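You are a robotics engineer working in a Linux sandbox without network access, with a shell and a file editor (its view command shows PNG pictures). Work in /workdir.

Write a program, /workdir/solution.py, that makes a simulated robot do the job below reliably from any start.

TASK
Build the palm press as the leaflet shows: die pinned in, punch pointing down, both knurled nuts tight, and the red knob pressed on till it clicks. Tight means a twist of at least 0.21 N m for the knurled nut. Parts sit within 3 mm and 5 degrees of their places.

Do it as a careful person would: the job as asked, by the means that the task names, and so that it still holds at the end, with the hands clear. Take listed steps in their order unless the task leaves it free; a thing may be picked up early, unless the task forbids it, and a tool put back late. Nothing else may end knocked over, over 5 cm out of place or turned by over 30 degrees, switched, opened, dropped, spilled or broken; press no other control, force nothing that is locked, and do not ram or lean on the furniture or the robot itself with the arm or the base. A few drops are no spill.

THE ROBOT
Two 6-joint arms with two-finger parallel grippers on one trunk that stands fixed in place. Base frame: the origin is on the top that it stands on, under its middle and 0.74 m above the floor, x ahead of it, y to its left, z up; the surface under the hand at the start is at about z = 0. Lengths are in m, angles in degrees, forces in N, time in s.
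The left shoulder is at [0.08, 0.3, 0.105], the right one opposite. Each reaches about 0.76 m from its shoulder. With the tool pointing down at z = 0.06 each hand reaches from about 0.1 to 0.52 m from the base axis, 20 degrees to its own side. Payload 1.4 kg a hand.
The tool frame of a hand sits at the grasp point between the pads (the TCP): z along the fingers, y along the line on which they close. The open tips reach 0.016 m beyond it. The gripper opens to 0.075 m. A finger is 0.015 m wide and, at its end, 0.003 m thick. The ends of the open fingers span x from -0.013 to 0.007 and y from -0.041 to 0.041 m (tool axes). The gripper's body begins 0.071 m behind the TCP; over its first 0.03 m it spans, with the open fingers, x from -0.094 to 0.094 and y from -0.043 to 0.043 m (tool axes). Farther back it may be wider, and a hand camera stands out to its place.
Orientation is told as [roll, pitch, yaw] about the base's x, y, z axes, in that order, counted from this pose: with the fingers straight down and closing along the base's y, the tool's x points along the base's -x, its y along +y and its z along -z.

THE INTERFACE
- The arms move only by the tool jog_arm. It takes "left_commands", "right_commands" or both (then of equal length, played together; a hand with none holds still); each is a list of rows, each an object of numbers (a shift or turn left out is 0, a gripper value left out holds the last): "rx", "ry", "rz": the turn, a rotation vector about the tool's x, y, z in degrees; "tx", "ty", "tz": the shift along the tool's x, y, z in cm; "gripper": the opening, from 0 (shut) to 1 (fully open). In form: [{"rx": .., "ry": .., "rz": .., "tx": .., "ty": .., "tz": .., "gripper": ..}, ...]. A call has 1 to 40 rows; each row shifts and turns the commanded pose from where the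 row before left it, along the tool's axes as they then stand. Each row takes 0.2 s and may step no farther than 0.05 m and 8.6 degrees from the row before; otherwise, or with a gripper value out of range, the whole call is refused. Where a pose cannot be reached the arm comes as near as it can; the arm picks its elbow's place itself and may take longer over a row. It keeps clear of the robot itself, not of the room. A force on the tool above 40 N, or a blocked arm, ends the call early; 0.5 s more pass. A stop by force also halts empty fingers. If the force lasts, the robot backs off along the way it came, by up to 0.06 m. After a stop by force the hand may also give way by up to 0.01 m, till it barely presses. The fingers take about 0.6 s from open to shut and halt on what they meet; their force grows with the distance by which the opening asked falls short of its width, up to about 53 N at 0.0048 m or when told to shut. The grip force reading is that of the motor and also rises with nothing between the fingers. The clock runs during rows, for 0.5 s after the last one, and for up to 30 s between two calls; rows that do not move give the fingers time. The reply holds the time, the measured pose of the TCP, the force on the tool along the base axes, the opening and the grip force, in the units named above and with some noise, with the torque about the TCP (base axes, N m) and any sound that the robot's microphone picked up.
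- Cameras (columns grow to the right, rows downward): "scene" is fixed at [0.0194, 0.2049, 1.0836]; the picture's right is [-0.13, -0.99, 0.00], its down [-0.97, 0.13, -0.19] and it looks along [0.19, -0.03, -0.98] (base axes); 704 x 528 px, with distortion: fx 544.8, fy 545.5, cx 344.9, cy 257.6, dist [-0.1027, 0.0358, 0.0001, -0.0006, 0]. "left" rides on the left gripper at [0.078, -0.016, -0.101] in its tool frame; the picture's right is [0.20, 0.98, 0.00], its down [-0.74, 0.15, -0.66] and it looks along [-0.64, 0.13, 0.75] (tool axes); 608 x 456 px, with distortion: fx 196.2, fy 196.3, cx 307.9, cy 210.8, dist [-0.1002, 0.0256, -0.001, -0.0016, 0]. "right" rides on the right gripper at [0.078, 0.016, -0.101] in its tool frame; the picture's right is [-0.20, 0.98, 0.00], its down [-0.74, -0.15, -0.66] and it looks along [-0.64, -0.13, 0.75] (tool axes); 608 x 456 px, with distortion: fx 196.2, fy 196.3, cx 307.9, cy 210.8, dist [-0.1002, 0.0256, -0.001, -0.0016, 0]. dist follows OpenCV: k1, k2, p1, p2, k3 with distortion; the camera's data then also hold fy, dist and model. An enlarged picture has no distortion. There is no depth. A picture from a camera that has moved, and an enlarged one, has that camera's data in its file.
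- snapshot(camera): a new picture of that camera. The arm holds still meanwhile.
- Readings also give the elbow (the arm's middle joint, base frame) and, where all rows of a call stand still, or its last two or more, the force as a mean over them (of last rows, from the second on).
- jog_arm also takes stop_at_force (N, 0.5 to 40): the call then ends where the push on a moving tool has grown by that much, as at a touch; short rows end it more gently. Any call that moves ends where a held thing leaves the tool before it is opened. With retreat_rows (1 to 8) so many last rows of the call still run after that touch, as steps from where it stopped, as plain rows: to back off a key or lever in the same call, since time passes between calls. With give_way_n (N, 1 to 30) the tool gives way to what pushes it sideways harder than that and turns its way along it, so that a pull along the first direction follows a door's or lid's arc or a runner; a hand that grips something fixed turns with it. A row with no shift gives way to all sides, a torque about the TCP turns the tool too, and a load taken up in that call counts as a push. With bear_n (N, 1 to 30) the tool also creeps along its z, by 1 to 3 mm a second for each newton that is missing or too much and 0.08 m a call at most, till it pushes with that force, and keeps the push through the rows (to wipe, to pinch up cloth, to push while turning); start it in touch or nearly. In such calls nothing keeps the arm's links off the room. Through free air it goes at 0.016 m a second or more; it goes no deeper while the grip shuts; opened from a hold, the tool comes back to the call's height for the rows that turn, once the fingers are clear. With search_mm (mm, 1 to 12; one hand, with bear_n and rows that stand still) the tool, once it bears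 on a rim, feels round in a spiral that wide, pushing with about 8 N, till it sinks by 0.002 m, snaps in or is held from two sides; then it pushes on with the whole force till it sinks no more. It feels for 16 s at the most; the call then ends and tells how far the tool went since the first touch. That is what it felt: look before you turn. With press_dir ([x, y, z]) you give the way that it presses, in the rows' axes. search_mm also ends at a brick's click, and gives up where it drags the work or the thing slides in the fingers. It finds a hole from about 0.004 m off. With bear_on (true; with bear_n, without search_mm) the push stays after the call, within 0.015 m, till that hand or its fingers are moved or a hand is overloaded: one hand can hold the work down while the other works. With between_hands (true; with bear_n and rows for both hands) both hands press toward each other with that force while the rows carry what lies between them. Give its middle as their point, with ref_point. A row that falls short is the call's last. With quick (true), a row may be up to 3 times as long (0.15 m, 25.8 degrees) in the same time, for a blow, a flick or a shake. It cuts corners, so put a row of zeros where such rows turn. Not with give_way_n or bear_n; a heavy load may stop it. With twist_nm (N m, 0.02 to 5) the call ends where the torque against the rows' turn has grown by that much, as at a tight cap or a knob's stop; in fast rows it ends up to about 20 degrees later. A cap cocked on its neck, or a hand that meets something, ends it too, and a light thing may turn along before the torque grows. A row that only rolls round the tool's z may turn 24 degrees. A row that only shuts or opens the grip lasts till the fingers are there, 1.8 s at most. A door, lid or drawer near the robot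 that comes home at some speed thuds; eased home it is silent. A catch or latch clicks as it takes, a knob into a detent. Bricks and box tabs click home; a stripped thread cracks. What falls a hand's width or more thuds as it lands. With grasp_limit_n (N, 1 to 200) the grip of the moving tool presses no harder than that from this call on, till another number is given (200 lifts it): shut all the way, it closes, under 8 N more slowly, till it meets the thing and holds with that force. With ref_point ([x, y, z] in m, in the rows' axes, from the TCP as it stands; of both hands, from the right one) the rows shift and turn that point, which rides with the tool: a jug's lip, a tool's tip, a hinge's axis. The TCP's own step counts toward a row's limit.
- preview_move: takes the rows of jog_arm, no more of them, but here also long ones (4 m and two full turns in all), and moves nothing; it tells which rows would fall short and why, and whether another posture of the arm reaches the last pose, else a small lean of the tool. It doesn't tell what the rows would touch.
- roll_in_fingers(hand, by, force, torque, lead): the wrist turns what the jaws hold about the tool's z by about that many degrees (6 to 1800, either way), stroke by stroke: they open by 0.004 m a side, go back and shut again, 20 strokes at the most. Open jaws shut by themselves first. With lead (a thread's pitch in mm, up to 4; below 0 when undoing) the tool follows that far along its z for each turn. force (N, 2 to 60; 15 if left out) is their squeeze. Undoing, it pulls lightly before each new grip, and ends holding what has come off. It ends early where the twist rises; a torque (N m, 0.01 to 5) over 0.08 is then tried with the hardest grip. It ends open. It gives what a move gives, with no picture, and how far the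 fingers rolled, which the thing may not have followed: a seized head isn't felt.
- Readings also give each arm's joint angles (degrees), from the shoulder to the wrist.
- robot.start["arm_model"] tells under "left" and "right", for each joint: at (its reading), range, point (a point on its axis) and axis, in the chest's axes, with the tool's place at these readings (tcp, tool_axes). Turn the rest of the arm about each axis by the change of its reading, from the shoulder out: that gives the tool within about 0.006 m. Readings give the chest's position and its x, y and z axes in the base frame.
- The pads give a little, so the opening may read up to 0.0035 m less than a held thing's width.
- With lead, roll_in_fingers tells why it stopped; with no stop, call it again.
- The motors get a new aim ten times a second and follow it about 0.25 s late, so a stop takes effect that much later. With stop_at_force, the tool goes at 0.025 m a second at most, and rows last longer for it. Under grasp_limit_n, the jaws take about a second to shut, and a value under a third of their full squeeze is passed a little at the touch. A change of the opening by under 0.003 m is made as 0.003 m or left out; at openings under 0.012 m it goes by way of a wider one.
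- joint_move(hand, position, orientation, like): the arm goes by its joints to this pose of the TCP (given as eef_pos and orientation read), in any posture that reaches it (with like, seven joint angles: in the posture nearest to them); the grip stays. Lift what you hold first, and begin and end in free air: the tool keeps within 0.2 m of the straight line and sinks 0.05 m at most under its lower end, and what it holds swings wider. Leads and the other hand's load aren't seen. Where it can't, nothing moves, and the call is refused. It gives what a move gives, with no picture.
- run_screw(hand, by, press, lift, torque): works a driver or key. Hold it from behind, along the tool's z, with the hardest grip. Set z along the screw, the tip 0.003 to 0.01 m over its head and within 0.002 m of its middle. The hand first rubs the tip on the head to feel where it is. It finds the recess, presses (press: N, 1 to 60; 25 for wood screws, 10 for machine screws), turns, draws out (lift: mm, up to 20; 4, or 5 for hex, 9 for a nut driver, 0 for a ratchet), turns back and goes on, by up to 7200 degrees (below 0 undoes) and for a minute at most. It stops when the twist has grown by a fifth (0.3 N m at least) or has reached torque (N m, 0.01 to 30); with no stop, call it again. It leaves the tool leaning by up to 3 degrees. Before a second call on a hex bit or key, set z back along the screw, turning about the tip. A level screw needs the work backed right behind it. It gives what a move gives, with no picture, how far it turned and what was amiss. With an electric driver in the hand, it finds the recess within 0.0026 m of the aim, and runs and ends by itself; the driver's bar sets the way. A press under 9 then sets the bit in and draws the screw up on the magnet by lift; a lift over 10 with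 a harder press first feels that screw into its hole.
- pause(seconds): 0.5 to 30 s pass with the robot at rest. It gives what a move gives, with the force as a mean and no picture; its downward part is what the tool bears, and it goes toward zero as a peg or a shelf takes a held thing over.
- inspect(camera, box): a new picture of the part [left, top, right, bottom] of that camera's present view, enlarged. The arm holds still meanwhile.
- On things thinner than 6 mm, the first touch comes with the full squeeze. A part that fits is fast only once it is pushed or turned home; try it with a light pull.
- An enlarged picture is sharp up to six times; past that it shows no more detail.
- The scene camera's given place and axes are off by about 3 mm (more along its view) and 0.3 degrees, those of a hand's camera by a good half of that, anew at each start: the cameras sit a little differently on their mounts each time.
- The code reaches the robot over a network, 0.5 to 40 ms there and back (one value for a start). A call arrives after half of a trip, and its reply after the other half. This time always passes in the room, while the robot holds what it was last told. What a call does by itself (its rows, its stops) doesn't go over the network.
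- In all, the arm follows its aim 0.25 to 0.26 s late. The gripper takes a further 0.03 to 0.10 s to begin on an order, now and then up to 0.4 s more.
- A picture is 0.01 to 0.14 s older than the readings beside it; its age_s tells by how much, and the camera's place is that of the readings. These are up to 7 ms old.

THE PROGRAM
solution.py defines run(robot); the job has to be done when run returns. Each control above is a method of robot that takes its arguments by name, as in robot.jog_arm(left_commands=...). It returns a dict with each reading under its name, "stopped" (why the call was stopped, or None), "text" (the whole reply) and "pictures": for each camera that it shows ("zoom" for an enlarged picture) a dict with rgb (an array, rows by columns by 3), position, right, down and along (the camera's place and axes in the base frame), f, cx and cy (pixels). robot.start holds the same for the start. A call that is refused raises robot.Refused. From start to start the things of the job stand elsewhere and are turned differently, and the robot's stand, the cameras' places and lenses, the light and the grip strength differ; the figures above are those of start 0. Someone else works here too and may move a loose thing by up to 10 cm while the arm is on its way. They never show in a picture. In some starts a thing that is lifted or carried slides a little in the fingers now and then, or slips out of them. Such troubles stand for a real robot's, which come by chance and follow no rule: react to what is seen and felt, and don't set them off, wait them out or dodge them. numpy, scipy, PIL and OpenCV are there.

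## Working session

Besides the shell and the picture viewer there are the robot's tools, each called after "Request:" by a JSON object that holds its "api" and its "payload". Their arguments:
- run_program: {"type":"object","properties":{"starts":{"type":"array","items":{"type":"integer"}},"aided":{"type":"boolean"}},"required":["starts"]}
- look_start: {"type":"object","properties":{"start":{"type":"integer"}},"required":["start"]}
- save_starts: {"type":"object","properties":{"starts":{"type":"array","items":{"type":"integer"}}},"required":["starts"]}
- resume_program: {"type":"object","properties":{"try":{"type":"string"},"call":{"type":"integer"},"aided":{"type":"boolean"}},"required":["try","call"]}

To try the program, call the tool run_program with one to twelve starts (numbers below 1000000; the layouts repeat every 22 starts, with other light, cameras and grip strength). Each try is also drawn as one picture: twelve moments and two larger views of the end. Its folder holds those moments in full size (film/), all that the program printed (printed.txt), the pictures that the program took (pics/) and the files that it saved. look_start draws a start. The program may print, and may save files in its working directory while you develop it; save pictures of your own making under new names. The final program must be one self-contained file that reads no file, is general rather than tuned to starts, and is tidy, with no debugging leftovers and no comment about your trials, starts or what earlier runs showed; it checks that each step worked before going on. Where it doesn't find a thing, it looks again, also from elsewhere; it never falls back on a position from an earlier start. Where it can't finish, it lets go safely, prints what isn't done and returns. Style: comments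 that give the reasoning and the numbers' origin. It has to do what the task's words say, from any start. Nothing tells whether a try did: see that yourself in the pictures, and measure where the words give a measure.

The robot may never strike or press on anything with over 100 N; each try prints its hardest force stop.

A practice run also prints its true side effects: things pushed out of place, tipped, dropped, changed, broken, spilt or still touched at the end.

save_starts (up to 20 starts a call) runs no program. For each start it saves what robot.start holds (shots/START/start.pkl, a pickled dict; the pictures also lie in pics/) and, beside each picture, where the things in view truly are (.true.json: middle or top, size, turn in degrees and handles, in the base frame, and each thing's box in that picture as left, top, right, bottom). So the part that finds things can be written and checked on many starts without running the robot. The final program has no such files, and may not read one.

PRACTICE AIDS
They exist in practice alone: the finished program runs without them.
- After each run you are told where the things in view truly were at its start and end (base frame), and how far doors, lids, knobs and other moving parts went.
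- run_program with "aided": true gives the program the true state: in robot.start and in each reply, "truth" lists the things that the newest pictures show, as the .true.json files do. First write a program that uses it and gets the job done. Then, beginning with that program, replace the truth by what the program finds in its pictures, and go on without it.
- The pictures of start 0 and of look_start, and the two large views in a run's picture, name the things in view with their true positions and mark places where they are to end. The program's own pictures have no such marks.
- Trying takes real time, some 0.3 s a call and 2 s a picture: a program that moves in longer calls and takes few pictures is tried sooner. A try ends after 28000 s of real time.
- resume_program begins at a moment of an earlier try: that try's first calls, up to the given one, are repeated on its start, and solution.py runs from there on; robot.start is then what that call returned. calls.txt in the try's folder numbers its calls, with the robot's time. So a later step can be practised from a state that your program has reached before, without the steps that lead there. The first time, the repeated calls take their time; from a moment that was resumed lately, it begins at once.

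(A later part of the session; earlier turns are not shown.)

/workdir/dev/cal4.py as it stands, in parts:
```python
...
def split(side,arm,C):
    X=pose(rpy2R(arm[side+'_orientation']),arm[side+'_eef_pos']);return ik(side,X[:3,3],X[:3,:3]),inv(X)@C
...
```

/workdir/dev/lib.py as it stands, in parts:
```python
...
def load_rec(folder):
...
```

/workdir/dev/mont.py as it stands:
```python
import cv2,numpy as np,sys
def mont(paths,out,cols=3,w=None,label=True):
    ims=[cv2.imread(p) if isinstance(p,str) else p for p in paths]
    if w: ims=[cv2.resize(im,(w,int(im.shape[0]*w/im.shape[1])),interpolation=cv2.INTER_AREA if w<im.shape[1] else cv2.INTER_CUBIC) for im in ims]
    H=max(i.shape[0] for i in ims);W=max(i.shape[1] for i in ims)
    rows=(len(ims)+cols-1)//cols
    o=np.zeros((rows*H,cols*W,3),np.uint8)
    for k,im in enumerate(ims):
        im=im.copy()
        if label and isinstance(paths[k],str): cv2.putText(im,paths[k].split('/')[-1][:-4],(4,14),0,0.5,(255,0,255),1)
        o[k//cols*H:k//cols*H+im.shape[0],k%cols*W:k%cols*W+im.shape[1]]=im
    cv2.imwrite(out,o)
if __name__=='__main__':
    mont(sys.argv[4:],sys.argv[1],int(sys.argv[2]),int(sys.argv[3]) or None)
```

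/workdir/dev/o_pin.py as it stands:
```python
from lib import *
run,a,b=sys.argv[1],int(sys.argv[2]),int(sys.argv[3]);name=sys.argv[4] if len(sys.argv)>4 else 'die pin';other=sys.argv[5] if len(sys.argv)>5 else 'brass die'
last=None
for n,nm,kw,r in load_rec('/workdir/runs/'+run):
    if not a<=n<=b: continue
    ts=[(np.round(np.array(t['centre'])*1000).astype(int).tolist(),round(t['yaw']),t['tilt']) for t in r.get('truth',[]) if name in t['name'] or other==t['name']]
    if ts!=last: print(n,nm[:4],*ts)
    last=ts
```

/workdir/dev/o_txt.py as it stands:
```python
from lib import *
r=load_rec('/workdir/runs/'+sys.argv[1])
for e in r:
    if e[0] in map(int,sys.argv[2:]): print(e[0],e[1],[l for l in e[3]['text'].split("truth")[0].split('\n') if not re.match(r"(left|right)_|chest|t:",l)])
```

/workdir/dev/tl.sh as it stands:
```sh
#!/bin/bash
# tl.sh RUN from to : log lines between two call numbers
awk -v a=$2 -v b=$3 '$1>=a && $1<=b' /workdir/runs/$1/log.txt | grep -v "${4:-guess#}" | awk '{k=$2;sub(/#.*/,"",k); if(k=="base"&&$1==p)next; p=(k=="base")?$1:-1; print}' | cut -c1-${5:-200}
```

View /workdir/view/a.png

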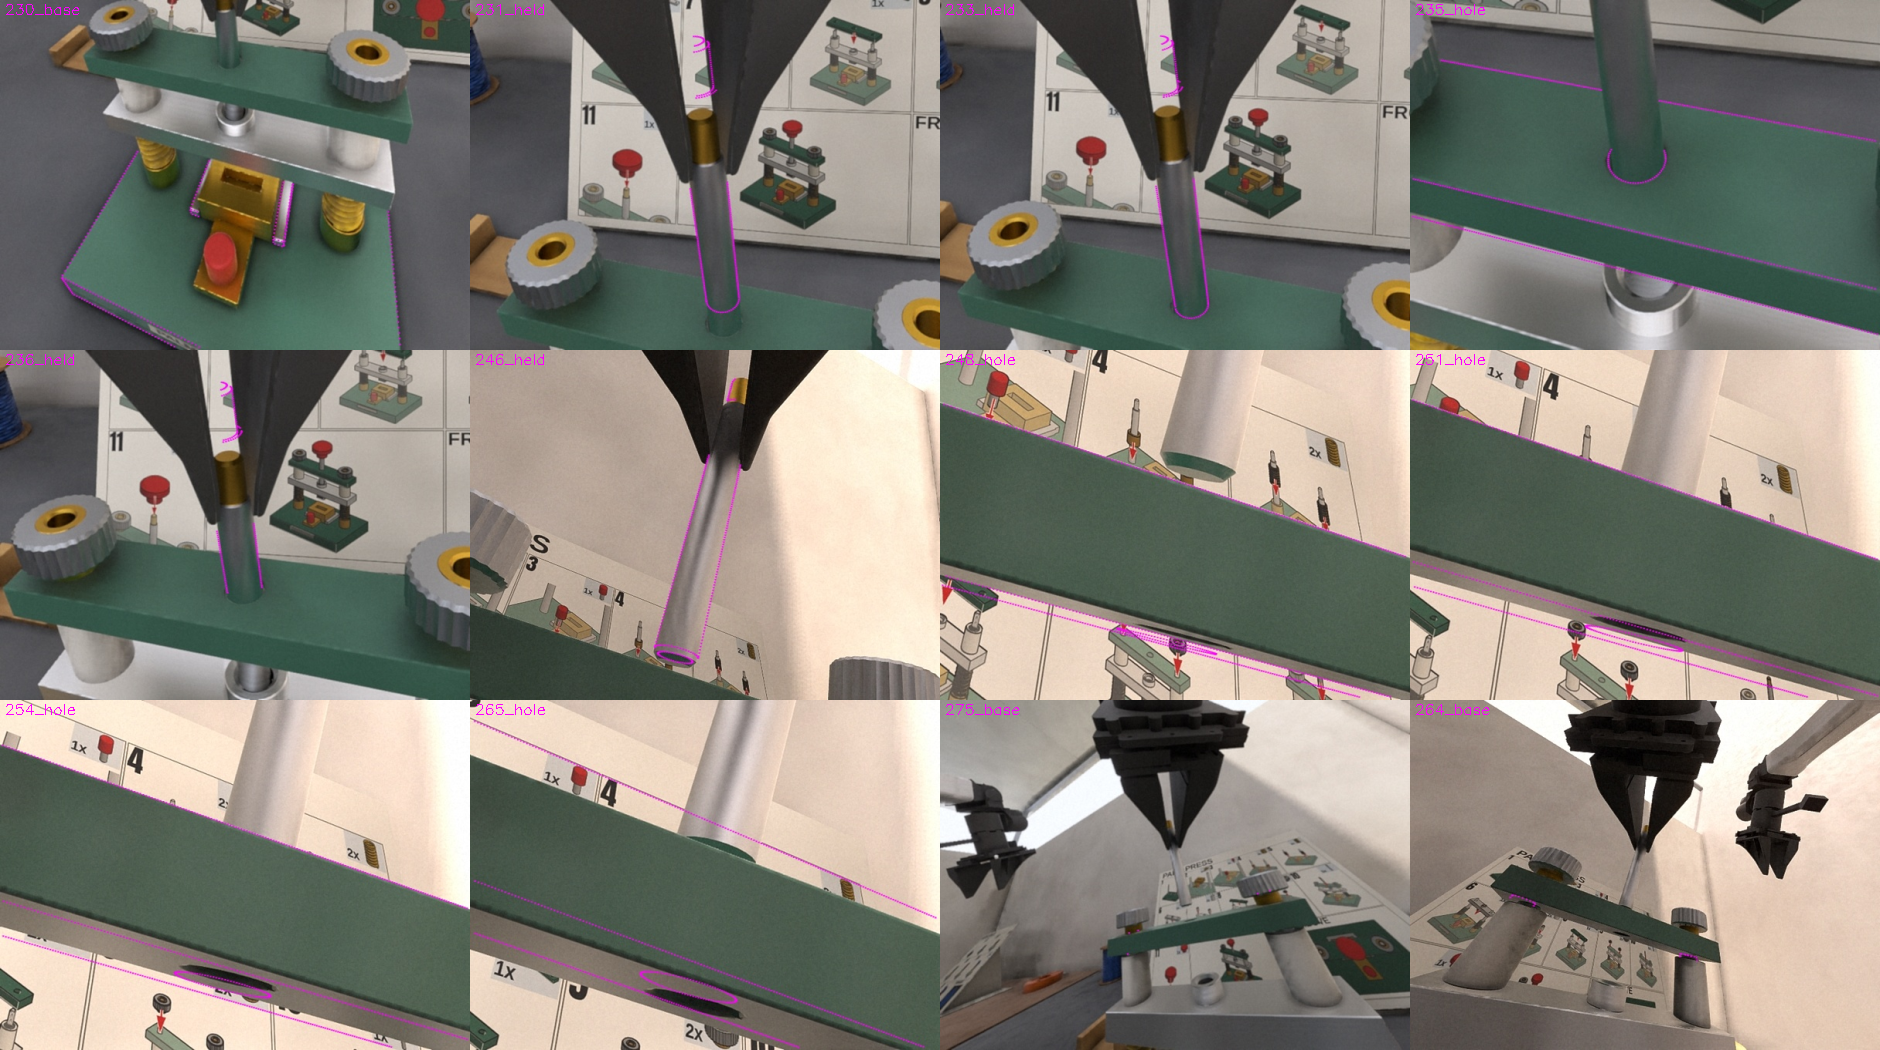

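```bash
cd /workdir/dev; python3 o_pin.py 037_start129 776 800 "push rod" "pin block" | cut -c1-200; python3 o_txt.py 037_start129 783 784 786 787 | cut -c1-600; R=../runs/037_start129/n; python3 mont.py /workdir/view/a.png 4 470 $R/22[2346]_*
```

```text
776 insp ([331, -351, 49], -87, 0) ([330, -324, 11], -87, 0)
784 jog_ ([331, -352, 49], -88, 0) ([330, -325, 11], -87, 0)
786 jog_ ([330, -351, 68], -95, 1) ([328, -324, 11], -89, 0)
787 jog_ ([298, -120, 175], -48, 0) ([328, -324, 11], -89, 0)
790 jog_ ([298, -120, 172], -48, 0) ([328, -324, 11], -89, 0)
791 jog_ ([298, -120, 165], -48, 0) ([328, -324, 11], -89, 0)
795 jog_ ([298, -121, 164], -48, 1) ([328, -324, 11], -89, 0)
796 jog_ ([298, -120, 164], -48, 1) ([328, -324, 11], -89, 0)
797 jog_ ([298, -120, 162], -48, 0) ([328, -324, 11], -89, 0)
798 jog_ ([298, -120, 164], -48, 0) ([328, -324, 11], -89, 0)
800 jog_ ([298, -119, 162], -48, 1) ([328, -324, 11], -89, 0)
783 jog_arm ["right joints allow a turn about the tool's z of: [120.0, -130.0]"]
784 jog_arm ["right joints allow a turn about the tool's z of: [120.0, -130.0]"]
786 jog_arm ["right joints allow a turn about the tool's z of: [120.0, -130.0]"]
787 jog_arm ["right joints allow a turn about the tool's z of: [120.0, -130.0]"]
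```

View /workdir/view/a.png

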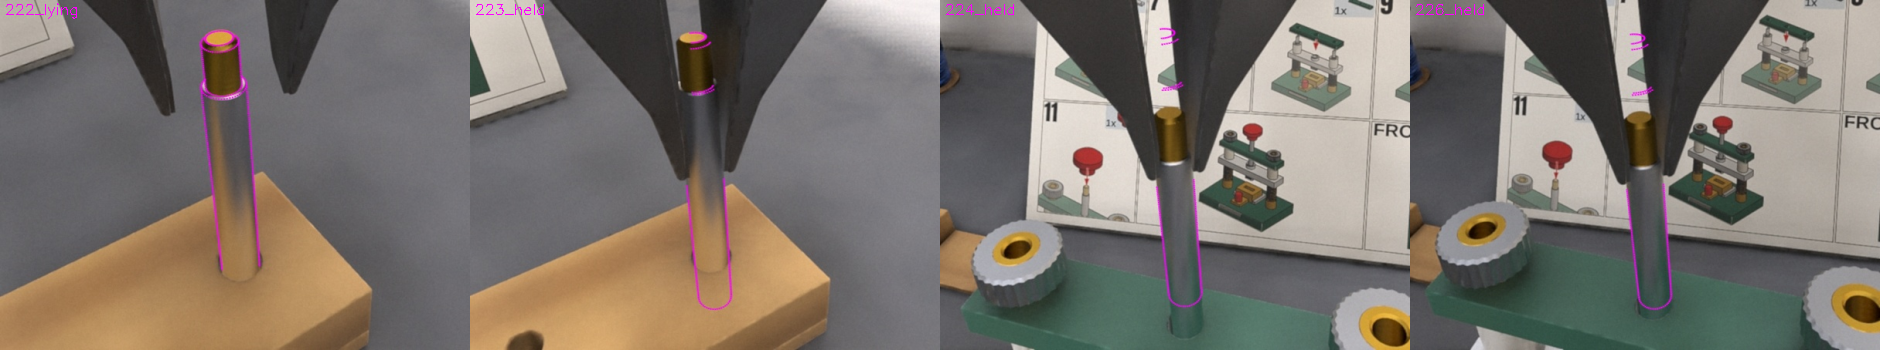

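```bash
cd /workdir/dev; cat > o_rod.py <<'EOF'
from lib import *
import glob,re
for d in sorted(glob.glob('/workdir/runs/037_start*')):
    L=open(d+'/log.txt').read().split('\n')
    k=[i for i,l in enumerate(L) if '=====plan push rod' in l]
    if not k: continue
    side='left' if 'left' in L[k[0]] else 'right'
    n=next(int(l.split()[0]) for l in L[k[0]:] if ' shut ' in l)
    rec=load_rec(d);s=''
    for m in range(n-1,n+4):
        _,nm,kw,r=rec[m]
        if nm!='jog_arm': continue
        z=[t['centre'][2] for t in r['truth'] if t['name']=='push rod']
        s+=' | %d gap %.1f F %.0f tcp z %.0f rod %s fz %.1f'%(m,r[side+'_finger_gap']*1000,r[side+'_grip_force'],r[side+'_eef_pos'][2]*1000,z,r[side+'_contact_force'][2])
    print(d[-3:],s)
    if d.endswith('129'): print([round(x.get('gripper',-1)*75,1) for x in rec[n][2][side+'_commands']],[round(x.get('gripper',-1)*75,1) for x in rec[n-1][2][side+'_commands']])
EOF
python3 o_rod.py
```

```text
113  | 1123 gap 13.2 F 0 tcp z 66 rod [0.049] fz -0.5 | 1124 gap 9.0 F 25 tcp z 66 rod [0.049] fz 0.6 | 1126 gap 9.0 F 26 tcp z 109 rod [0.091] fz -3.7 | 1127 gap 9.0 F 26 tcp z 215 rod [0.195] fz 2.4
125  | 878 gap 13.4 F 0 tcp z 89 rod [0.049] fz -0.5 | 879 gap 9.0 F 24 tcp z 89 rod [0.049] fz -0.8 | 881 gap 9.0 F 24 tcp z 136 rod [0.096] fz -4.0 | 882 gap 9.0 F 23 tcp z 227 rod [0.194] fz -0.8
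129  | 783 gap 13.2 F 0 tcp z 71 rod [0.049] fz 1.2 | 784 gap 8.9 F 26 tcp z 70 rod [0.049] fz 0.8 | 786 gap 8.6 F 45 tcp z 110 rod [0.068] fz -5.2 | 787 gap 8.6 F 44 tcp z 219 rod [0.175] fz 2.1
[10.4, 7.6, 4.8, 2.0, 2.0] [18.6, 13.0, 13.0]
130  | 828 gap 13.0 F 0 tcp z 77 rod [0.049] fz -1.3 | 829 gap 8.6 F 36 tcp z 77 rod [0.049] fz 0.4 | 831 gap 8.6 F 36 tcp z 122 rod [0.095] fz -3.8 | 832 gap 8.6 F 36 tcp z 220 rod [0.196] fz -1.9
132  | 868 gap 13.2 F 0 tcp z 83 rod [0.049] fz -0.4 | 869 gap 8.9 F 36 tcp z 83 rod [0.049] fz -0.2 | 871 gap 8.9 F 36 tcp z 127 rod [0.093] fz -3.5 | 872 gap 8.9 F 37 tcp z 224 rod [0.195] fz 1.2
133  | 882 gap 13.3 F 0 tcp z 77 rod [0.049] fz 1.1 | 883 gap 8.8 F 25 tcp z 77 rod [0.048] fz 1.8 | 885 gap 8.8 F 26 tcp z 120 rod [0.092] fz -1.7 | 886 gap 8.8 F 25 tcp z 224 rod [0.194] fz -3.4
134  | 821 gap 13.2 F 0 tcp z 86 rod [0.049] fz 1.3 | 822 gap 8.9 F 26 tcp z 86 rod [0.049] fz -0.1 | 824 gap 8.9 F 26 tcp z 131 rod [0.094] fz -3.7 | 825 gap 8.9 F 26 tcp z 226 rod [0.194] fz 0.9
135  | 1016 gap 13.2 F 0 tcp z 65 rod [0.049] fz -1.2 | 1017 gap 8.9 F 26 tcp z 65 rod [0.049] fz -0.4 | 1019 gap 8.9 F 26 tcp z 106 rod [0.089] fz -3.6 | 1020 gap 8.9 F 27 tcp z 215 rod [0.197] fz 1.7
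136  | 947 gap 13.4 F 0 tcp z 80 rod [0.049] fz 0.9 | 948 gap 8.8 F 25 tcp z 80 rod [0.049] fz 2.2 | 950 gap 8.8 F 25 tcp z 120 rod [0.089] fz -3.1 | 951 gap 8.8 F 25 tcp z 227 rod [0.195] fz -0.3
137  | 886 gap 13.4 F 0 tcp z 74 rod [0.049] fz -1.9 | 887 gap 9.0 F 26 tcp z 74 rod [0.049] fz 0.5 | 889 gap 9.0 F 26 tcp z 117 rod [0.092] fz -3.4 | 890 gap 9.0 F 26 tcp z 220 rod [0.194] fz -2.8
138  | 850 gap 12.8 F 0 tcp z 68 rod [0.049] fz 1.8 | 851 gap 8.8 F 39 tcp z 68 rod [0.049] fz 1.0 | 853 gap 8.8 F 38 tcp z 107 rod [0.087] fz -2.7 | 854 gap 8.8 F 39 tcp z 211 rod [0.195] fz 1.2
```

```bash
cd /workdir/dev; grep -n "TROUBLE\|=====" ../runs/037_start113/log.txt | cut -d: -f2- | cut -c1-170 | head -24; n=$(grep "die does not go in" ../runs/037_start113/log.txt | cut -d' ' -f1); ./tl.sh 037_start113 $((n-75)) $((n+25)) "guess#\|lookout" 150 | grep -v " base#"; python3 o_pin.py 037_start113 $((n-75)) $((n+25)) "brass die" xx | awk 'NR%3==0' | cut -c1-100 | paste - - -
```

```text
90 =====plan die merit=490.25 at=[109.86  40.58   9.48] lean=0 how=('left', 0, 20, -65, 20, 2, 0) release=0.00
209 TROUBLE  why=the die does not go in
318 =====plan die pin merit=608.96 at=[ 237.4  -220.55   17.44] lean=0 how=('right', 0, 30, -15, 30, 62, 0) release=0.00
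379 =====plan collar merit=760.76 at=[177.9   11.17   9.83] lean=0 how=('left', 0, 20, -75, 20, -43, 0) release=41.4mm
422 =====plan collar merit=781.05 at=[250.17 120.67   9.91] lean=0 how=('right', 0, 20, 75, 20, 47, 0) release=41.4mm
433 TROUBLE  why=the right arm stopped: stopped in row 10 (right hand): the held thing left the tool; the commanded pose is now the measured one
443 =====plan collar merit=768.19 at=[242.21 112.79   9.9 ] lean=0 how=('right', 0, 20, 105, 20, 47, 0) release=41.4mm
488 =====plan spring merit=825.01 at=[319.18 171.44  20.04] lean=0 how=('left', 0, 20, -30, 20, -43, 0) release=17.4mm
532 =====plan spring merit=716.19 at=[226.53 374.07  20.11] lean=0 how=('left', 0, 20, 45, 20, -58, 0) release=17.4mm
577 =====plan ram plate merit=767.34 at=[540.31 296.87  18.86] lean=0 how=('left', 0, 20, -57, 20, -88, 0) release=0.00
621 TROUBLE  why=the left hand is held 6 mm off its aim
627 TROUBLE  why=the left hand is held 6 mm off its aim
642 =====plan ram plate merit=755.95 at=[321.2  399.66  19.  ] lean=0 how=('left', 0, 20, -58, 20, -88, 0) release=0.00
644 TROUBLE  why=from close by it is a ram plate that leans 52 degrees
648 =====plan ram plate merit=680.78 at=[324.17 402.    15.15] lean=52 how=('left', 3, 20, 32, -32, -178, 0) release=0.00
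703 =====plan spacer merit=832.96 at=[163.8  -95.25  14.16] lean=0 how=('left', 0, 20, -75, 20, -28, 0) release=5.6mm
746 =====plan spacer merit=877.77 at=[ 352.37 -415.33   14.38] lean=0 how=('right', 0, 20, -15, 20, 47, 0) release=5.6mm
792 =====plan crosshead merit=759.71 at=[ 458.44 -219.89    6.02] lean=0 how=('right', 0, 20, 100, 20, 92, 0) release=0.00
827 =====plan knurled nut merit=695.43 at=[475.9  -20.98   8.91] lean=0 how=('left', 0, 20, -60, 20, -13, 0) release=0.00
982 =====plan knurled nut merit=712.47 at=[476.61  36.27   9.01] lean=0 how=('right', 0, 30, 45, 30, 92, 0) release=0.00
1113 =====plan push rod merit=809.18 at=[ 297.46 -213.66   48.72] lean=0 how=('right', 0, 30, 17, 30, 47, 0) release=0.00
1153 =====plan knob merit=660.01 at=[ 204.45 -293.04   15.1 ] lean=0 how=('right', 0, 30, 90, 30, 47, 0) release=0.00
135 held#69 die ag=0.83 moved=[ 0.03 -0.04 -0.01 -0.08  0.01 -0.1 ] grip=[12.83 -0.12  8.51]
144 start  off=[ 0.22  0.09  0.03 -0.02 -0.08 -0.02]
145 lower  aim=4.0mm off=[ 0.09 -0.96  2.67 -0.2  -0.1   0.01] force=[-0.9, 1.5, -1.9] push=1.0mm
146 lower  aim=2.7mm off=[-0.2   0.66  0.35 -0.03  0.02 -0.01] force=[-0.6, -0.8, 1.0] push=1.0mm
147 lower  aim=0.00 off=[-0.2   0.67  2.85 -0.03  0.02 -0.01] force=[-0.5, -1.2, 1.6] push=3.8mm
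150 felt  off=[-1.68  0.12  3.1  -0.44  0.29 -0.54] text=None
152 held#73 die ag=0.87 moved=[-0.15 -0.03  0.09 -0.03  0.03 -0.05] grip=[12.93 -0.13  8.37]
162 start  off=[ 0.2   0.02 -0.55  0.07 -0.07  0.02]
163 lower  aim=3.5mm off=[-0.25 -0.44  1.29 -0.02 -0.08 -0.02] force=[0.9, 0.0, -0.7] push=0.1mm
164 lower  aim=0.8mm off=[ 0.18  0.6   2.02 -0.04  0.02  0.09] force=[1.3, -1.6, 1.7] push=1.1mm
165 lower  aim=0.00 off=[-0.3   0.18  2.76 -0.04  0.02 -0.11] force=[0.7, -1.6, 3.3] push=3.9mm
168 felt  off=[-0.88  0.69  2.82 -0.39  0.52 -1.31] text=None
170 held#77 die ag=0.87 moved=[ 0.11  0.04 -0.08  0.08 -0.02  0.1 ] grip=[12.86 -0.13  8.48]
181 start  off=[-0.32 -0.23  0.3   0.07  0.02 -0.19]
182 lower  aim=4.3mm off=[0.52 0.95 2.73 0.07 0.02 0.21] force=[0.6, -0.8, -0.9] push=1.7mm
183 lower  aim=3.0mm off=[-0.04  0.48  1.    0.07  0.02  0.01] force=[-0.2, -0.2, -0.9] push=2.3mm
184 lower  aim=0.0mm off=[-0.14  0.38  2.6  -0.02  0.01  0.07] force=[-0.5, 0.7, 1.6] push=4.9mm
185 lower  aim=0.00 off=[-0.02  0.25  2.51 -0.03  0.02 -0.23] force=[0.9, -1.7, 4.3] push=7.4mm
188 felt  off=[-0.2   1.52  2.79 -0.38  0.6  -0.82] text=None
190 held#81 die ag=0.88 moved=[-0.11 -0.01  0.07  0.03  0.03  0.03] grip=[12.93 -0.15  8.38]
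201 start  off=[ 0.19 -0.11  0.14  0.09 -0.11 -0.04]
202 lower  aim=4.2mm off=[ 0.08  0.58  2.22  0.17 -0.   -0.  ] force=[0.8, 0.2, -0.7] push=1.1mm
203 lower  aim=2.4mm off=[-0.09  0.1   1.69  0.08 -0.01  0.07] force=[0.3, -0.3, -1.7] push=2.5mm
204 lower  aim=0.1mm off=[-0.14 -0.06  2.79 -0.1  -0.13 -0.11] force=[0.0, -0.3, 3.0] push=4.6mm
205 lower  aim=0.00 off=[-0.33 -0.26  2.75 -0.1  -0.13 -0.11] force=[0.7, -2.8, 4.5] push=7.4mm
208 felt  off=[-0.06  0.57  3.07 -0.28 -1.14 -0.35] text=None
209 TROUBLE  why=the die does not go in
212 seating  merit=175.51 release=0.00
214 held#85 die ag=0.82 moved=[-0.23 -0.07  0.06 -0.05  0.17  0.06] grip=[13.09 -0.22  8.21]
222 lower  aim=76.6mm off=[-1.27  1.18 -0.28  0.3   0.26 -0.12] force=[0.3, -0.6, -1.6] push=-0.2mm
223 lower  aim=61.3mm off=[-0.23  0.1   0.26  0.04  0.04 -0.03] force=[2.3, -4.8, -0.9] push=-0.2mm
224 lower  aim=46.5mm off=[ 0.52 -0.95  0.88 -0.12 -0.18  0.19] force=[-0.1, -1.2, -0.2] push=1.0mm
225 lower  aim=32.4mm off=[-0.66  0.58 -0.17 -0.14  0.02  0.1 ] force=[-0.7, 0.1, -1.7] push=0.0mm
226 lower  aim=17.3mm off=[ 1.21 -0.41  3.78 -0.48 -0.32  0.14] force=[0.3, -1.8, 0.4] push=3.2mm
227 lower  aim=9.5mm off=[-0.75 -0.14 -0.5   0.14  0.04  0.  ] force=[-0.2, -0.7, 0.5] push=2.7mm
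228 held#89 die ag=0.86 moved=[ 0.31  0.07 -0.11  0.03 -0.18 -0.07] grip=[12.89 -0.14  8.45]
140 jog_ ([281, -22, 40], -90, 1)	144 jog_ ([280, -20, 41], -90, 1)	149 jog_ ([279, -20, 37], -90, 1)
157 jog_ ([281, -21, 42], -90, 1)	162 jog_ ([281, -20, 41], -90, 1)	167 jog_ ([279, -19, 37], -91, 1)
175 jog_ ([280, -20, 40], -90, 1)	178 jog_ ([279, -19, 41], -90, 1)	181 jog_ ([280, -20, 42], -90, 1)
184 jog_ ([279, -20, 37], -90, 1)	189 jog_ ([279, -20, 39], -90, 1)	197 jog_ ([280, -21, 40], -90, 1)
201 jog_ ([280, -21, 41], -90, 1)	204 jog_ ([280, -21, 37], -90, 1)	210 join ([278, -20, 40], -90, 1)
213 jog_ ([278, -21, 121], -90, 1)	220 jog_ ([282, -20, 125], -90, 1)	223 jog_ ([281, -19, 95], -90, 1)
226 jog_ ([282, -20, 55], -90, 1)	233 jog_ ([279, -19, 40], -90, 1)	
```

```bash
cd /workdir/dev; ./tl.sh 037_start113 90 135 "guess#\|lookout" 170 | grep -v " base#\| lower"; ./tl.sh 037_start113 300 318 "guess#\|lookout" 170 | grep -v " base#"; python3 o_pin.py 037_start113 305 320 "brass die" xx;  R=../runs/037_start113/n; ls $R | sed -n 55,75p | tr '\n' ' '; python3 mont.py /workdir/view/a.png 3 620 $R/0{69,73}_* $R/074_*
```

```text
90 state  x=(0,)
90 =====plan die merit=490.25 at=[109.86  40.58   9.48] lean=0 how=('left', 0, 20, -65, 20, 2, 0) release=0.00
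93 lying#58 die merit=0.92 ag=0.87 moved=[ 0.89  0.3  -0.39 -0.24 -0.12 -0.2 ] at=[110.78  40.94   9.02]
95 lying#59 die merit=0.90 ag=0.88 moved=[ 1.   -0.1   0.16 -0.11  0.04  0.13] at=[111.76  40.85   9.15]
100 shut  gap=43.8mm force=57.70 aim=[-0.42 -0.1  -0.94  0.04 -0.07 -0.21] pulled=[-0.58  0.52 -1.97  0.18  0.1  -0.09]
101 held#60 die ag=0.84 moved=[-0.17 -0.1   0.12 -0.33  0.04 -0.01] grip=[12.97 -0.17  8.22]
102 seating  merit=51.63 release=0.00
104 held#61 die ag=0.81 moved=[-0.18  0.02 -0.03  0.05  0.12  0.27] grip=[13.11 -0.23  8.16]
118 held#65 die ag=0.86 moved=[ 0.39  0.12 -0.16  0.08 -0.2  -0.03] grip=[12.85 -0.13  8.49]
126 start  off=[ 0.01  0.03 -0.66  0.02 -0.05 -0.05]
133 felt  off=[ 1.93 -3.41  5.33 -4.34 -3.26  0.08] text=None
135 held#69 die ag=0.83 moved=[ 0.03 -0.04 -0.01 -0.08  0.01 -0.1 ] grip=[12.83 -0.12  8.51]
305 start  off=[ 0.07  0.05  0.47 -0.01 -0.07  0.25]
306 lower  aim=4.5mm off=[-0.54  0.71  1.01 -0.03  0.04  0.05] force=[-0.8, -0.3, -1.8] push=0.6mm
307 lower  aim=1.5mm off=[ 1.14 -1.15  3.75 -0.36 -0.3   0.1 ] force=[-0.2, 0.6, -1.0] push=4.2mm
308 lower  aim=3.7mm off=[-1.21  0.97 -1.34 -0.05  0.24  0.06] force=[-1.3, 1.9, -2.1] push=3.1mm
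309 lower  aim=0.00 off=[-1.58  0.42  1.59  0.05  0.25 -0.01] force=[-0.9, 1.0, -0.7] push=4.7mm
310 lower  aim=0.00 off=[-0.96  0.85  1.51  0.06  0.15  0.09] force=[-0.6, -0.6, 1.0] push=6.2mm
311 lower  aim=0.0mm off=[-1.25  0.64  1.39  0.06  0.15 -0.01] force=[-1.7, 1.2, 1.8] push=7.5mm
311 down  by=1.4mm
318 after#112 die ag=0.92 off=[-1.83  0.17 -1.08 -0.08 -0.26 -0.07] shown=1.00
318 state  x=(1,)
318 =====plan die pin merit=608.96 at=[ 237.4  -220.55   17.44] lean=0 how=('right', 0, 30, -15, 30, 62, 0) release=0.00
305 jog_ ([280, -20, 43], -90, 1)
306 jog_ ([279, -20, 41], -90, 1)
307 jog_ ([281, -21, 41], -90, 1)
308 jog_ ([279, -19, 38], -90, 1)
309 jog_ ([279, -19, 37], -90, 1)
313 jog_ ([279, -20, 34], -90, 0)
055_guess.jpg 056_guess.jpg 057_guess.jpg 058_lying.jpg 059_lying.jpg 060_held.jpg 061_held.jpg 062_base.jpg 063_base.jpg 064_base.jpg 065_held.jpg 066_base.jpg 067_base.jpg 068_base.jpg 069_held.jpg 070_base.jpg 071_base.jpg 072_base.jpg 073_held.jpg 074_base.jpg 075_base.jpg 
```

View /workdir/view/a.png

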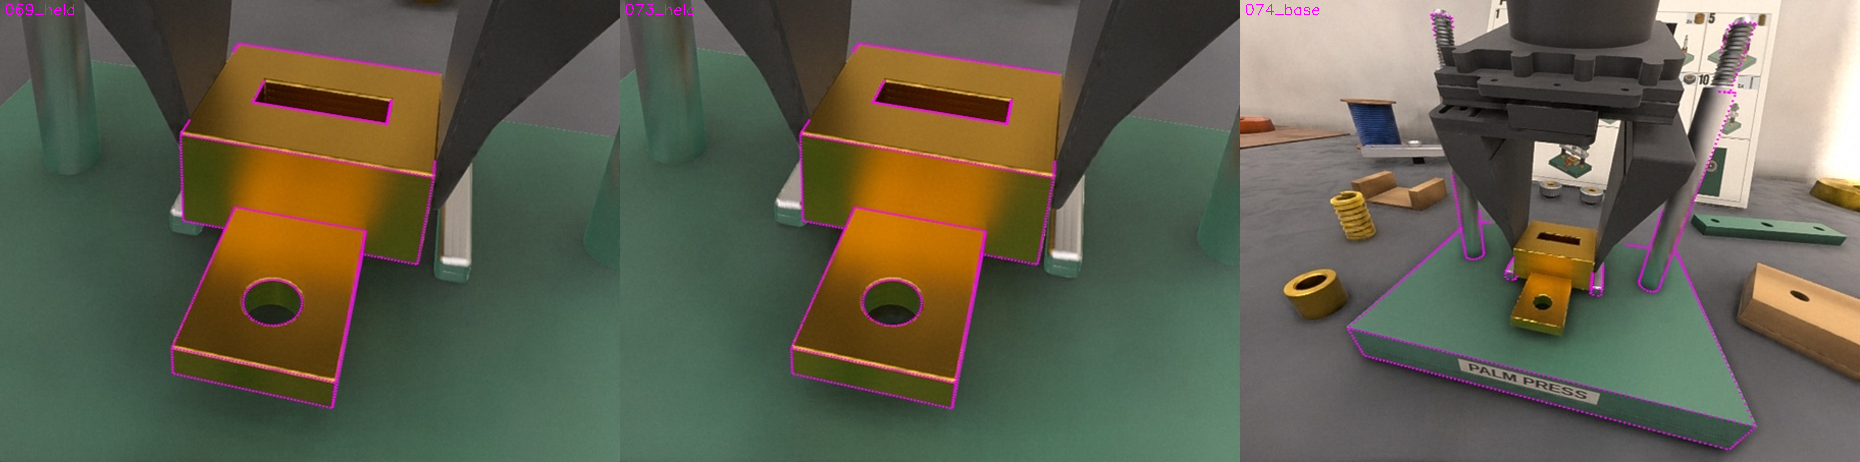

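```bash
cd /workdir/dev; ./tl.sh 037_start113 577 642 "guess#\|lookout" 170 | grep -v " base#"; python3 o_pin.py 037_start113 600 642 "ram plate" xx | cut -c1-100 | paste - - -;  n=$(grep "=====plan crosshead" ../runs/037_start125/log.txt | head -1| cut -d' ' -f1); ./tl.sh 037_start125 $((n+8)) $((n+62)) "guess#\|lookout" 170 | grep -v " base#"; python3 o_pin.py 037_start125 $((n+15)) $((n+62)) "crosshead" xx | cut -c1-100 | paste - - -
```

```text
577 after#194 spring ag=0.73 off=[-1.14  0.89 -0.32  0.69  0.77 -0.  ] shown=0.72
577 state  x=(6,)
577 =====plan ram plate merit=767.34 at=[540.31 296.87  18.86] lean=0 how=('left', 0, 20, -57, 20, -88, 0) release=0.00
579 lying#195 ram plate merit=0.65 ag=0.97 moved=[ 3.02 -2.34  2.8  -0.04 -0.29  0.01] at=[543.23 294.54  21.66]
581 lying#196 ram plate merit=0.67 ag=0.85 moved=[ 0.37  0.69  0.72  0.04 -0.11  0.08] at=[543.57 295.21  22.38]
588 shut  gap=32.1mm force=57.30 aim=[ 0.31 -0.3   0.18 -0.02 -0.17 -0.09] pulled=[-1.21  0.07 -0.5   0.11  0.19  0.17]
589 held#197 ram plate ag=0.57 moved=[ 1.86  1.4  -7.82  0.81 -1.06 -0.1 ] grip=[ 3.77  1.81 18.79]
590 seating  merit=808.48 release=0.00
594 held#198 ram plate ag=0.56 moved=[ 0.12 -0.66 -0.2   0.1  -0.14  0.02] grip=[ 3.18  1.86 19.22]
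599 lower  aim=68.0mm off=[-2.23  1.33 -0.5   0.29  0.48 -0.07] force=[3.6, -3.8, 2.2] push=-0.2mm
600 held#201 ram plate ag=0.50 moved=[ 0.03 -0.55  0.06 -0.15 -0.1  -0.05] grip=[ 2.69  1.84 19.34]
610 start  off=[-1.21  0.48  0.06  0.05  0.16  0.06]
611 lower  aim=62.6mm off=[-2.05  0.48  2.37 -0.22 -0.06  0.22] force=[2.1, -3.3, 3.5] push=-0.4mm
612 lower  aim=60.9mm off=[-2.39  0.94  3.11 -0.14  0.14  0.15] force=[-1.8, -0.6, 2.0] push=0.2mm
613 lower  aim=60.0mm off=[-2.38  0.85  3.7  -0.14  0.14  0.15] force=[-1.7, -0.9, 4.7] push=2.9mm
614 lower  aim=59.7mm off=[-2.89 -0.   -3.85  0.58  0.87  0.03] force=[-2.7, 0.2, 1.2] push=-0.6mm
615 lower  aim=47.0mm off=[-2.15 -0.75  6.07 -0.61 -0.1   0.11] force=[0.5, -3.6, 6.1] push=1.1mm
616 lower  aim=47.0mm off=[-1.92 -1.18  4.87 -0.71 -0.11  0.01] force=[-1.1, -3.1, 8.2] push=3.9mm
617 held#203 ram plate ag=0.51 moved=[-0.01  0.38 -0.1   0.77  0.28  0.21] grip=[ 2.84  1.93 19.39]
621 TROUBLE  why=the left hand is held 6 mm off its aim
624 seating  merit=807.98 release=0.00
627 TROUBLE  why=the left hand is held 6 mm off its aim
630 seating  merit=807.98 release=0.00
634 lower  aim=5.6mm off=[ 2.06 -0.88  1.34 -0.1  -0.24 -0.37] force=[0.7, 0.7, 0.1] push=1.1mm
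635 lower  aim=4.0mm off=[ 0.25 -0.81 -0.4  -0.27 -0.01 -0.07] force=[0.1, -0.1, -0.5] push=1.2mm
636 lower  aim=0.6mm off=[-0.91 -0.72 -1.21 -0.14 -0.03  0.16] force=[-0.1, 0.2, 0.0] push=0.1mm
637 lower  aim=-3.6mm off=[ 0.55 -1.41  0.73 -0.19  0.05 -0.17] force=[-0.4, 0.5, -1.1] push=0.5mm
638 lower  aim=-5.9mm off=[ 1.08  0.31  1.32 -0.03 -0.18 -0.07] force=[1.0, -0.1, 2.3] push=1.7mm
639 lower  aim=-7.6mm off=[ 1.24 -0.32  2.88  0.06 -0.12 -0.17] force=[1.0, 0.8, 4.4] push=3.9mm
642 =====plan ram plate merit=755.95 at=[321.2  399.66  19.  ] lean=0 how=('left', 0, 20, -58, 20, -88, 0) release=0.00
600 insp ([298, -17, 158], 90, 51)	602 jog_ ([298, -17, 157], 90, 51)	603 jog_ ([298, -17, 158], 90, 51)
604 jog_ ([299, -18, 159], 90, 51)	606 jog_ ([298, -18, 158], 90, 51)	608 jog_ ([298, -18, 157], 90, 51)
609 jog_ ([297, -18, 157], 90, 51)	610 jog_ ([298, -18, 157], 90, 51)	611 jog_ ([296, -18, 156], 90, 51)
612 jog_ ([296, -18, 155], 90, 51)	614 jog_ ([295, -19, 147], 90, 50)	615 jog_ ([295, -20, 144], 90, 51)
619 jog_ ([295, -20, 144], 90, 52)	623 jog_ ([296, -19, 174], 90, 53)	624 join ([295, -19, 174], 90, 53)
625 jog_ ([294, -20, 165], 90, 53)	626 jog_ ([299, -26, 166], 90, 54)	627 jog_ ([304, -22, 167], 91, 54)
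628 join ([303, -22, 166], 91, 53)	629 jog_ ([304, -22, 174], 91, 54)	630 join ([304, -22, 173], 91, 53)
631 jog_ ([328, 397, 62], 121, 56)	632 jog_ ([330, 397, 30], 120, 56)	633 jog_ ([328, 396, 28], 120, 56)
634 jog_ ([330, 396, 26], 120, 56)	635 jog_ ([328, 395, 23], 120, 56)	636 jog_ ([327, 395, 19], 120, 56)
637 jog_ ([328, 395, 17], 120, 56)	638 jog_ ([329, 396, 15], 120, 56)	640 jog_ ([329, 395, 15], 120, 56)
641 jog_ ([330, 396, 15], 120, 53)		
542 shut  gap=29.7mm force=54.50 aim=[-0.17 -0.   -0.22  0.04  0.03 -0.02] pulled=[-0.01  0.39  0.1  -0.06  0.06  0.15]
543 held#200 crosshead ag=0.88 moved=[ 0.42  0.09  0.31 -0.17  0.19 -0.03] grip=[ 0.2   0.37 15.4 ]
544 seating  merit=761.42 release=0.00
547 held#201 crosshead ag=0.80 moved=[ 0.35  0.96 -0.62  0.28  0.31 -0.16] grip=[-0.28 -0.05 16.39]
553 lower  aim=24.0mm off=[ 1.67  4.08  2.17  0.81 -0.53  0.28] force=[4.3, 4.2, -0.7] push=1.6mm
554 lower  aim=24.0mm off=[ 2.82  1.54  0.28  0.41 -0.37 -0.22] force=[0.9, 1.8, -3.2] push=1.7mm
555 held#205 crosshead ag=0.86 moved=[-0.06 -0.24  0.11 -0.03 -0.32  0.01] grip=[-0.13  0.05 16.18]
565 start  off=[ 0.11 -0.3   0.05 -0.03 -0.1   0.32]
566 lower  aim=18.5mm off=[ 2.96  2.28  2.42  0.56 -0.37 -0.12] force=[3.6, 3.8, -0.9] push=3.4mm
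567 lower  aim=17.0mm off=[ 2.09  2.97  4.53  1.15 -0.79 -0.07] force=[4.8, 4.5, 2.0] push=3.2mm
568 lower  aim=20.0mm off=[-0.62 -0.38  0.46  0.16 -0.11  0.02] force=[-3.7, -4.4, -6.7] push=-0.7mm
569 lower  aim=16.5mm off=[ 0.91  2.18  4.    0.66 -0.53  0.08] force=[0.8, 1.7, 2.1] push=4.2mm
570 lower  aim=19.0mm off=[ 1.8   1.46  1.19  0.26 -0.19 -0.02] force=[-3.7, -4.9, -5.4] push=1.0mm
571 lower  aim=16.1mm off=[ 1.34  1.67  4.62  0.56 -0.36  0.08] force=[4.5, 4.2, 2.4] push=5.4mm
572 lower  aim=19.3mm off=[ 1.46  1.57  1.4   0.56 -0.36 -0.02] force=[-0.9, -0.7, -3.4] push=0.7mm
573 lower  aim=16.7mm off=[ 1.15  1.86  3.79  0.56 -0.36  0.08] force=[1.1, 1.4, -0.4] push=3.0mm
574 lower  aim=19.0mm off=[ 1.26  1.52  1.49  0.46 -0.36 -0.02] force=[-1.8, -2.6, -5.9] push=1.1mm
575 lower  aim=16.5mm off=[ 0.85  1.92  3.99  0.46 -0.36  0.08] force=[2.5, 2.1, 1.2] push=4.3mm
576 lower  aim=18.9mm off=[ 2.38  0.94  1.33  0.46 -0.37 -0.12] force=[-0.9, 0.1, -1.1] push=5.5mm
577 lower  aim=18.8mm off=[ 1.07  1.42  1.38  0.46 -0.36 -0.02] force=[1.6, 1.6, 1.5] push=7.0mm
580 felt  off=[ 2.01  2.2  15.2   7.72 -2.5   1.48] text=None
581 lower  aim=0.2mm off=[-0.52  2.3  11.43  1.86 -0.52  0.38] force=[-1.8, -4.7, -1.7] push=20.0mm
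581 TROUBLE  why=the crosshead is held up 12 mm over its place
584 seating  merit=761.18 release=0.00
587 TROUBLE  why=the right hand is held 9 mm off its aim
590 seating  merit=761.18 release=0.00
545 jog_ ([325, 83, 167], -90, 1)	546 jog_ ([322, 81, 166], -90, 1)	551 jog_ ([302, 84, 164], -89, 1)
552 jog_ ([298, 79, 166], -90, 1)	553 jog_ ([299, 82, 160], -89, 1)	554 jog_ ([299, 81, 158], -89, 1)
557 jog_ ([297, 80, 158], -89, 1)	558 jog_ ([296, 79, 156], -89, 1)	559 jog_ ([296, 79, 157], -89, 1)
560 jog_ ([298, 81, 158], -89, 1)	561 jog_ ([297, 79, 155], -89, 1)	562 jog_ ([297, 80, 157], -89, 1)
565 jog_ ([297, 79, 156], -89, 0)	566 jog_ ([300, 82, 155], -89, 1)	567 jog_ ([300, 81, 156], -90, 1)
568 jog_ ([298, 78, 155], -89, 1)	569 jog_ ([299, 80, 155], -89, 1)	570 jog_ ([299, 80, 154], -89, 0)
571 jog_ ([299, 80, 155], -89, 1)	579 jog_ ([299, 80, 149], -88, 6)	581 jog_ ([298, 81, 147], -89, 8)
583 jog_ ([299, 81, 148], -89, 9)	584 join ([299, 81, 147], -89, 8)	585 jog_ ([298, 81, 148], -89, 9)
586 jog_ ([298, 81, 148], -90, 9)	588 join ([298, 81, 148], -90, 8)	589 jog_ ([298, 81, 149], -90, 9)
590 join ([298, 81, 148], -90, 9)	591 jog_ ([335, -284, 56], -90, 3)	592 jog_ ([343, -285, 15], -90, 3)
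```

```bash
cd /workdir/dev; python3 o_pin.py 037_start113 0 600 "ram plate" xx | awk 'NF>2' | cut -c1-100 | uniq -f2 | paste - - -; R=../runs/037_start113/n; python3 mont.py /workdir/view/a.png 3 620 $R/{195,196,197,198,201,203}_*
```

```text
0 star ([547, 281, 19], 122, 0)	582 jog_ ([547, 282, 15], 121, 53)	583 jog_ ([547, 282, 15], 122, 53)
587 jog_ ([550, 284, 15], 122, 53)	590 jog_ ([551, 284, 62], 122, 54)	591 jog_ ([328, -16, 163], 90, 53)
592 jog_ ([328, -17, 158], 90, 52)	593 jog_ ([325, -20, 165], 90, 52)	597 jog_ ([300, -17, 161], 90, 51)
598 jog_ ([299, -17, 165], 90, 51)	599 jog_ ([298, -17, 158], 90, 51)	
```

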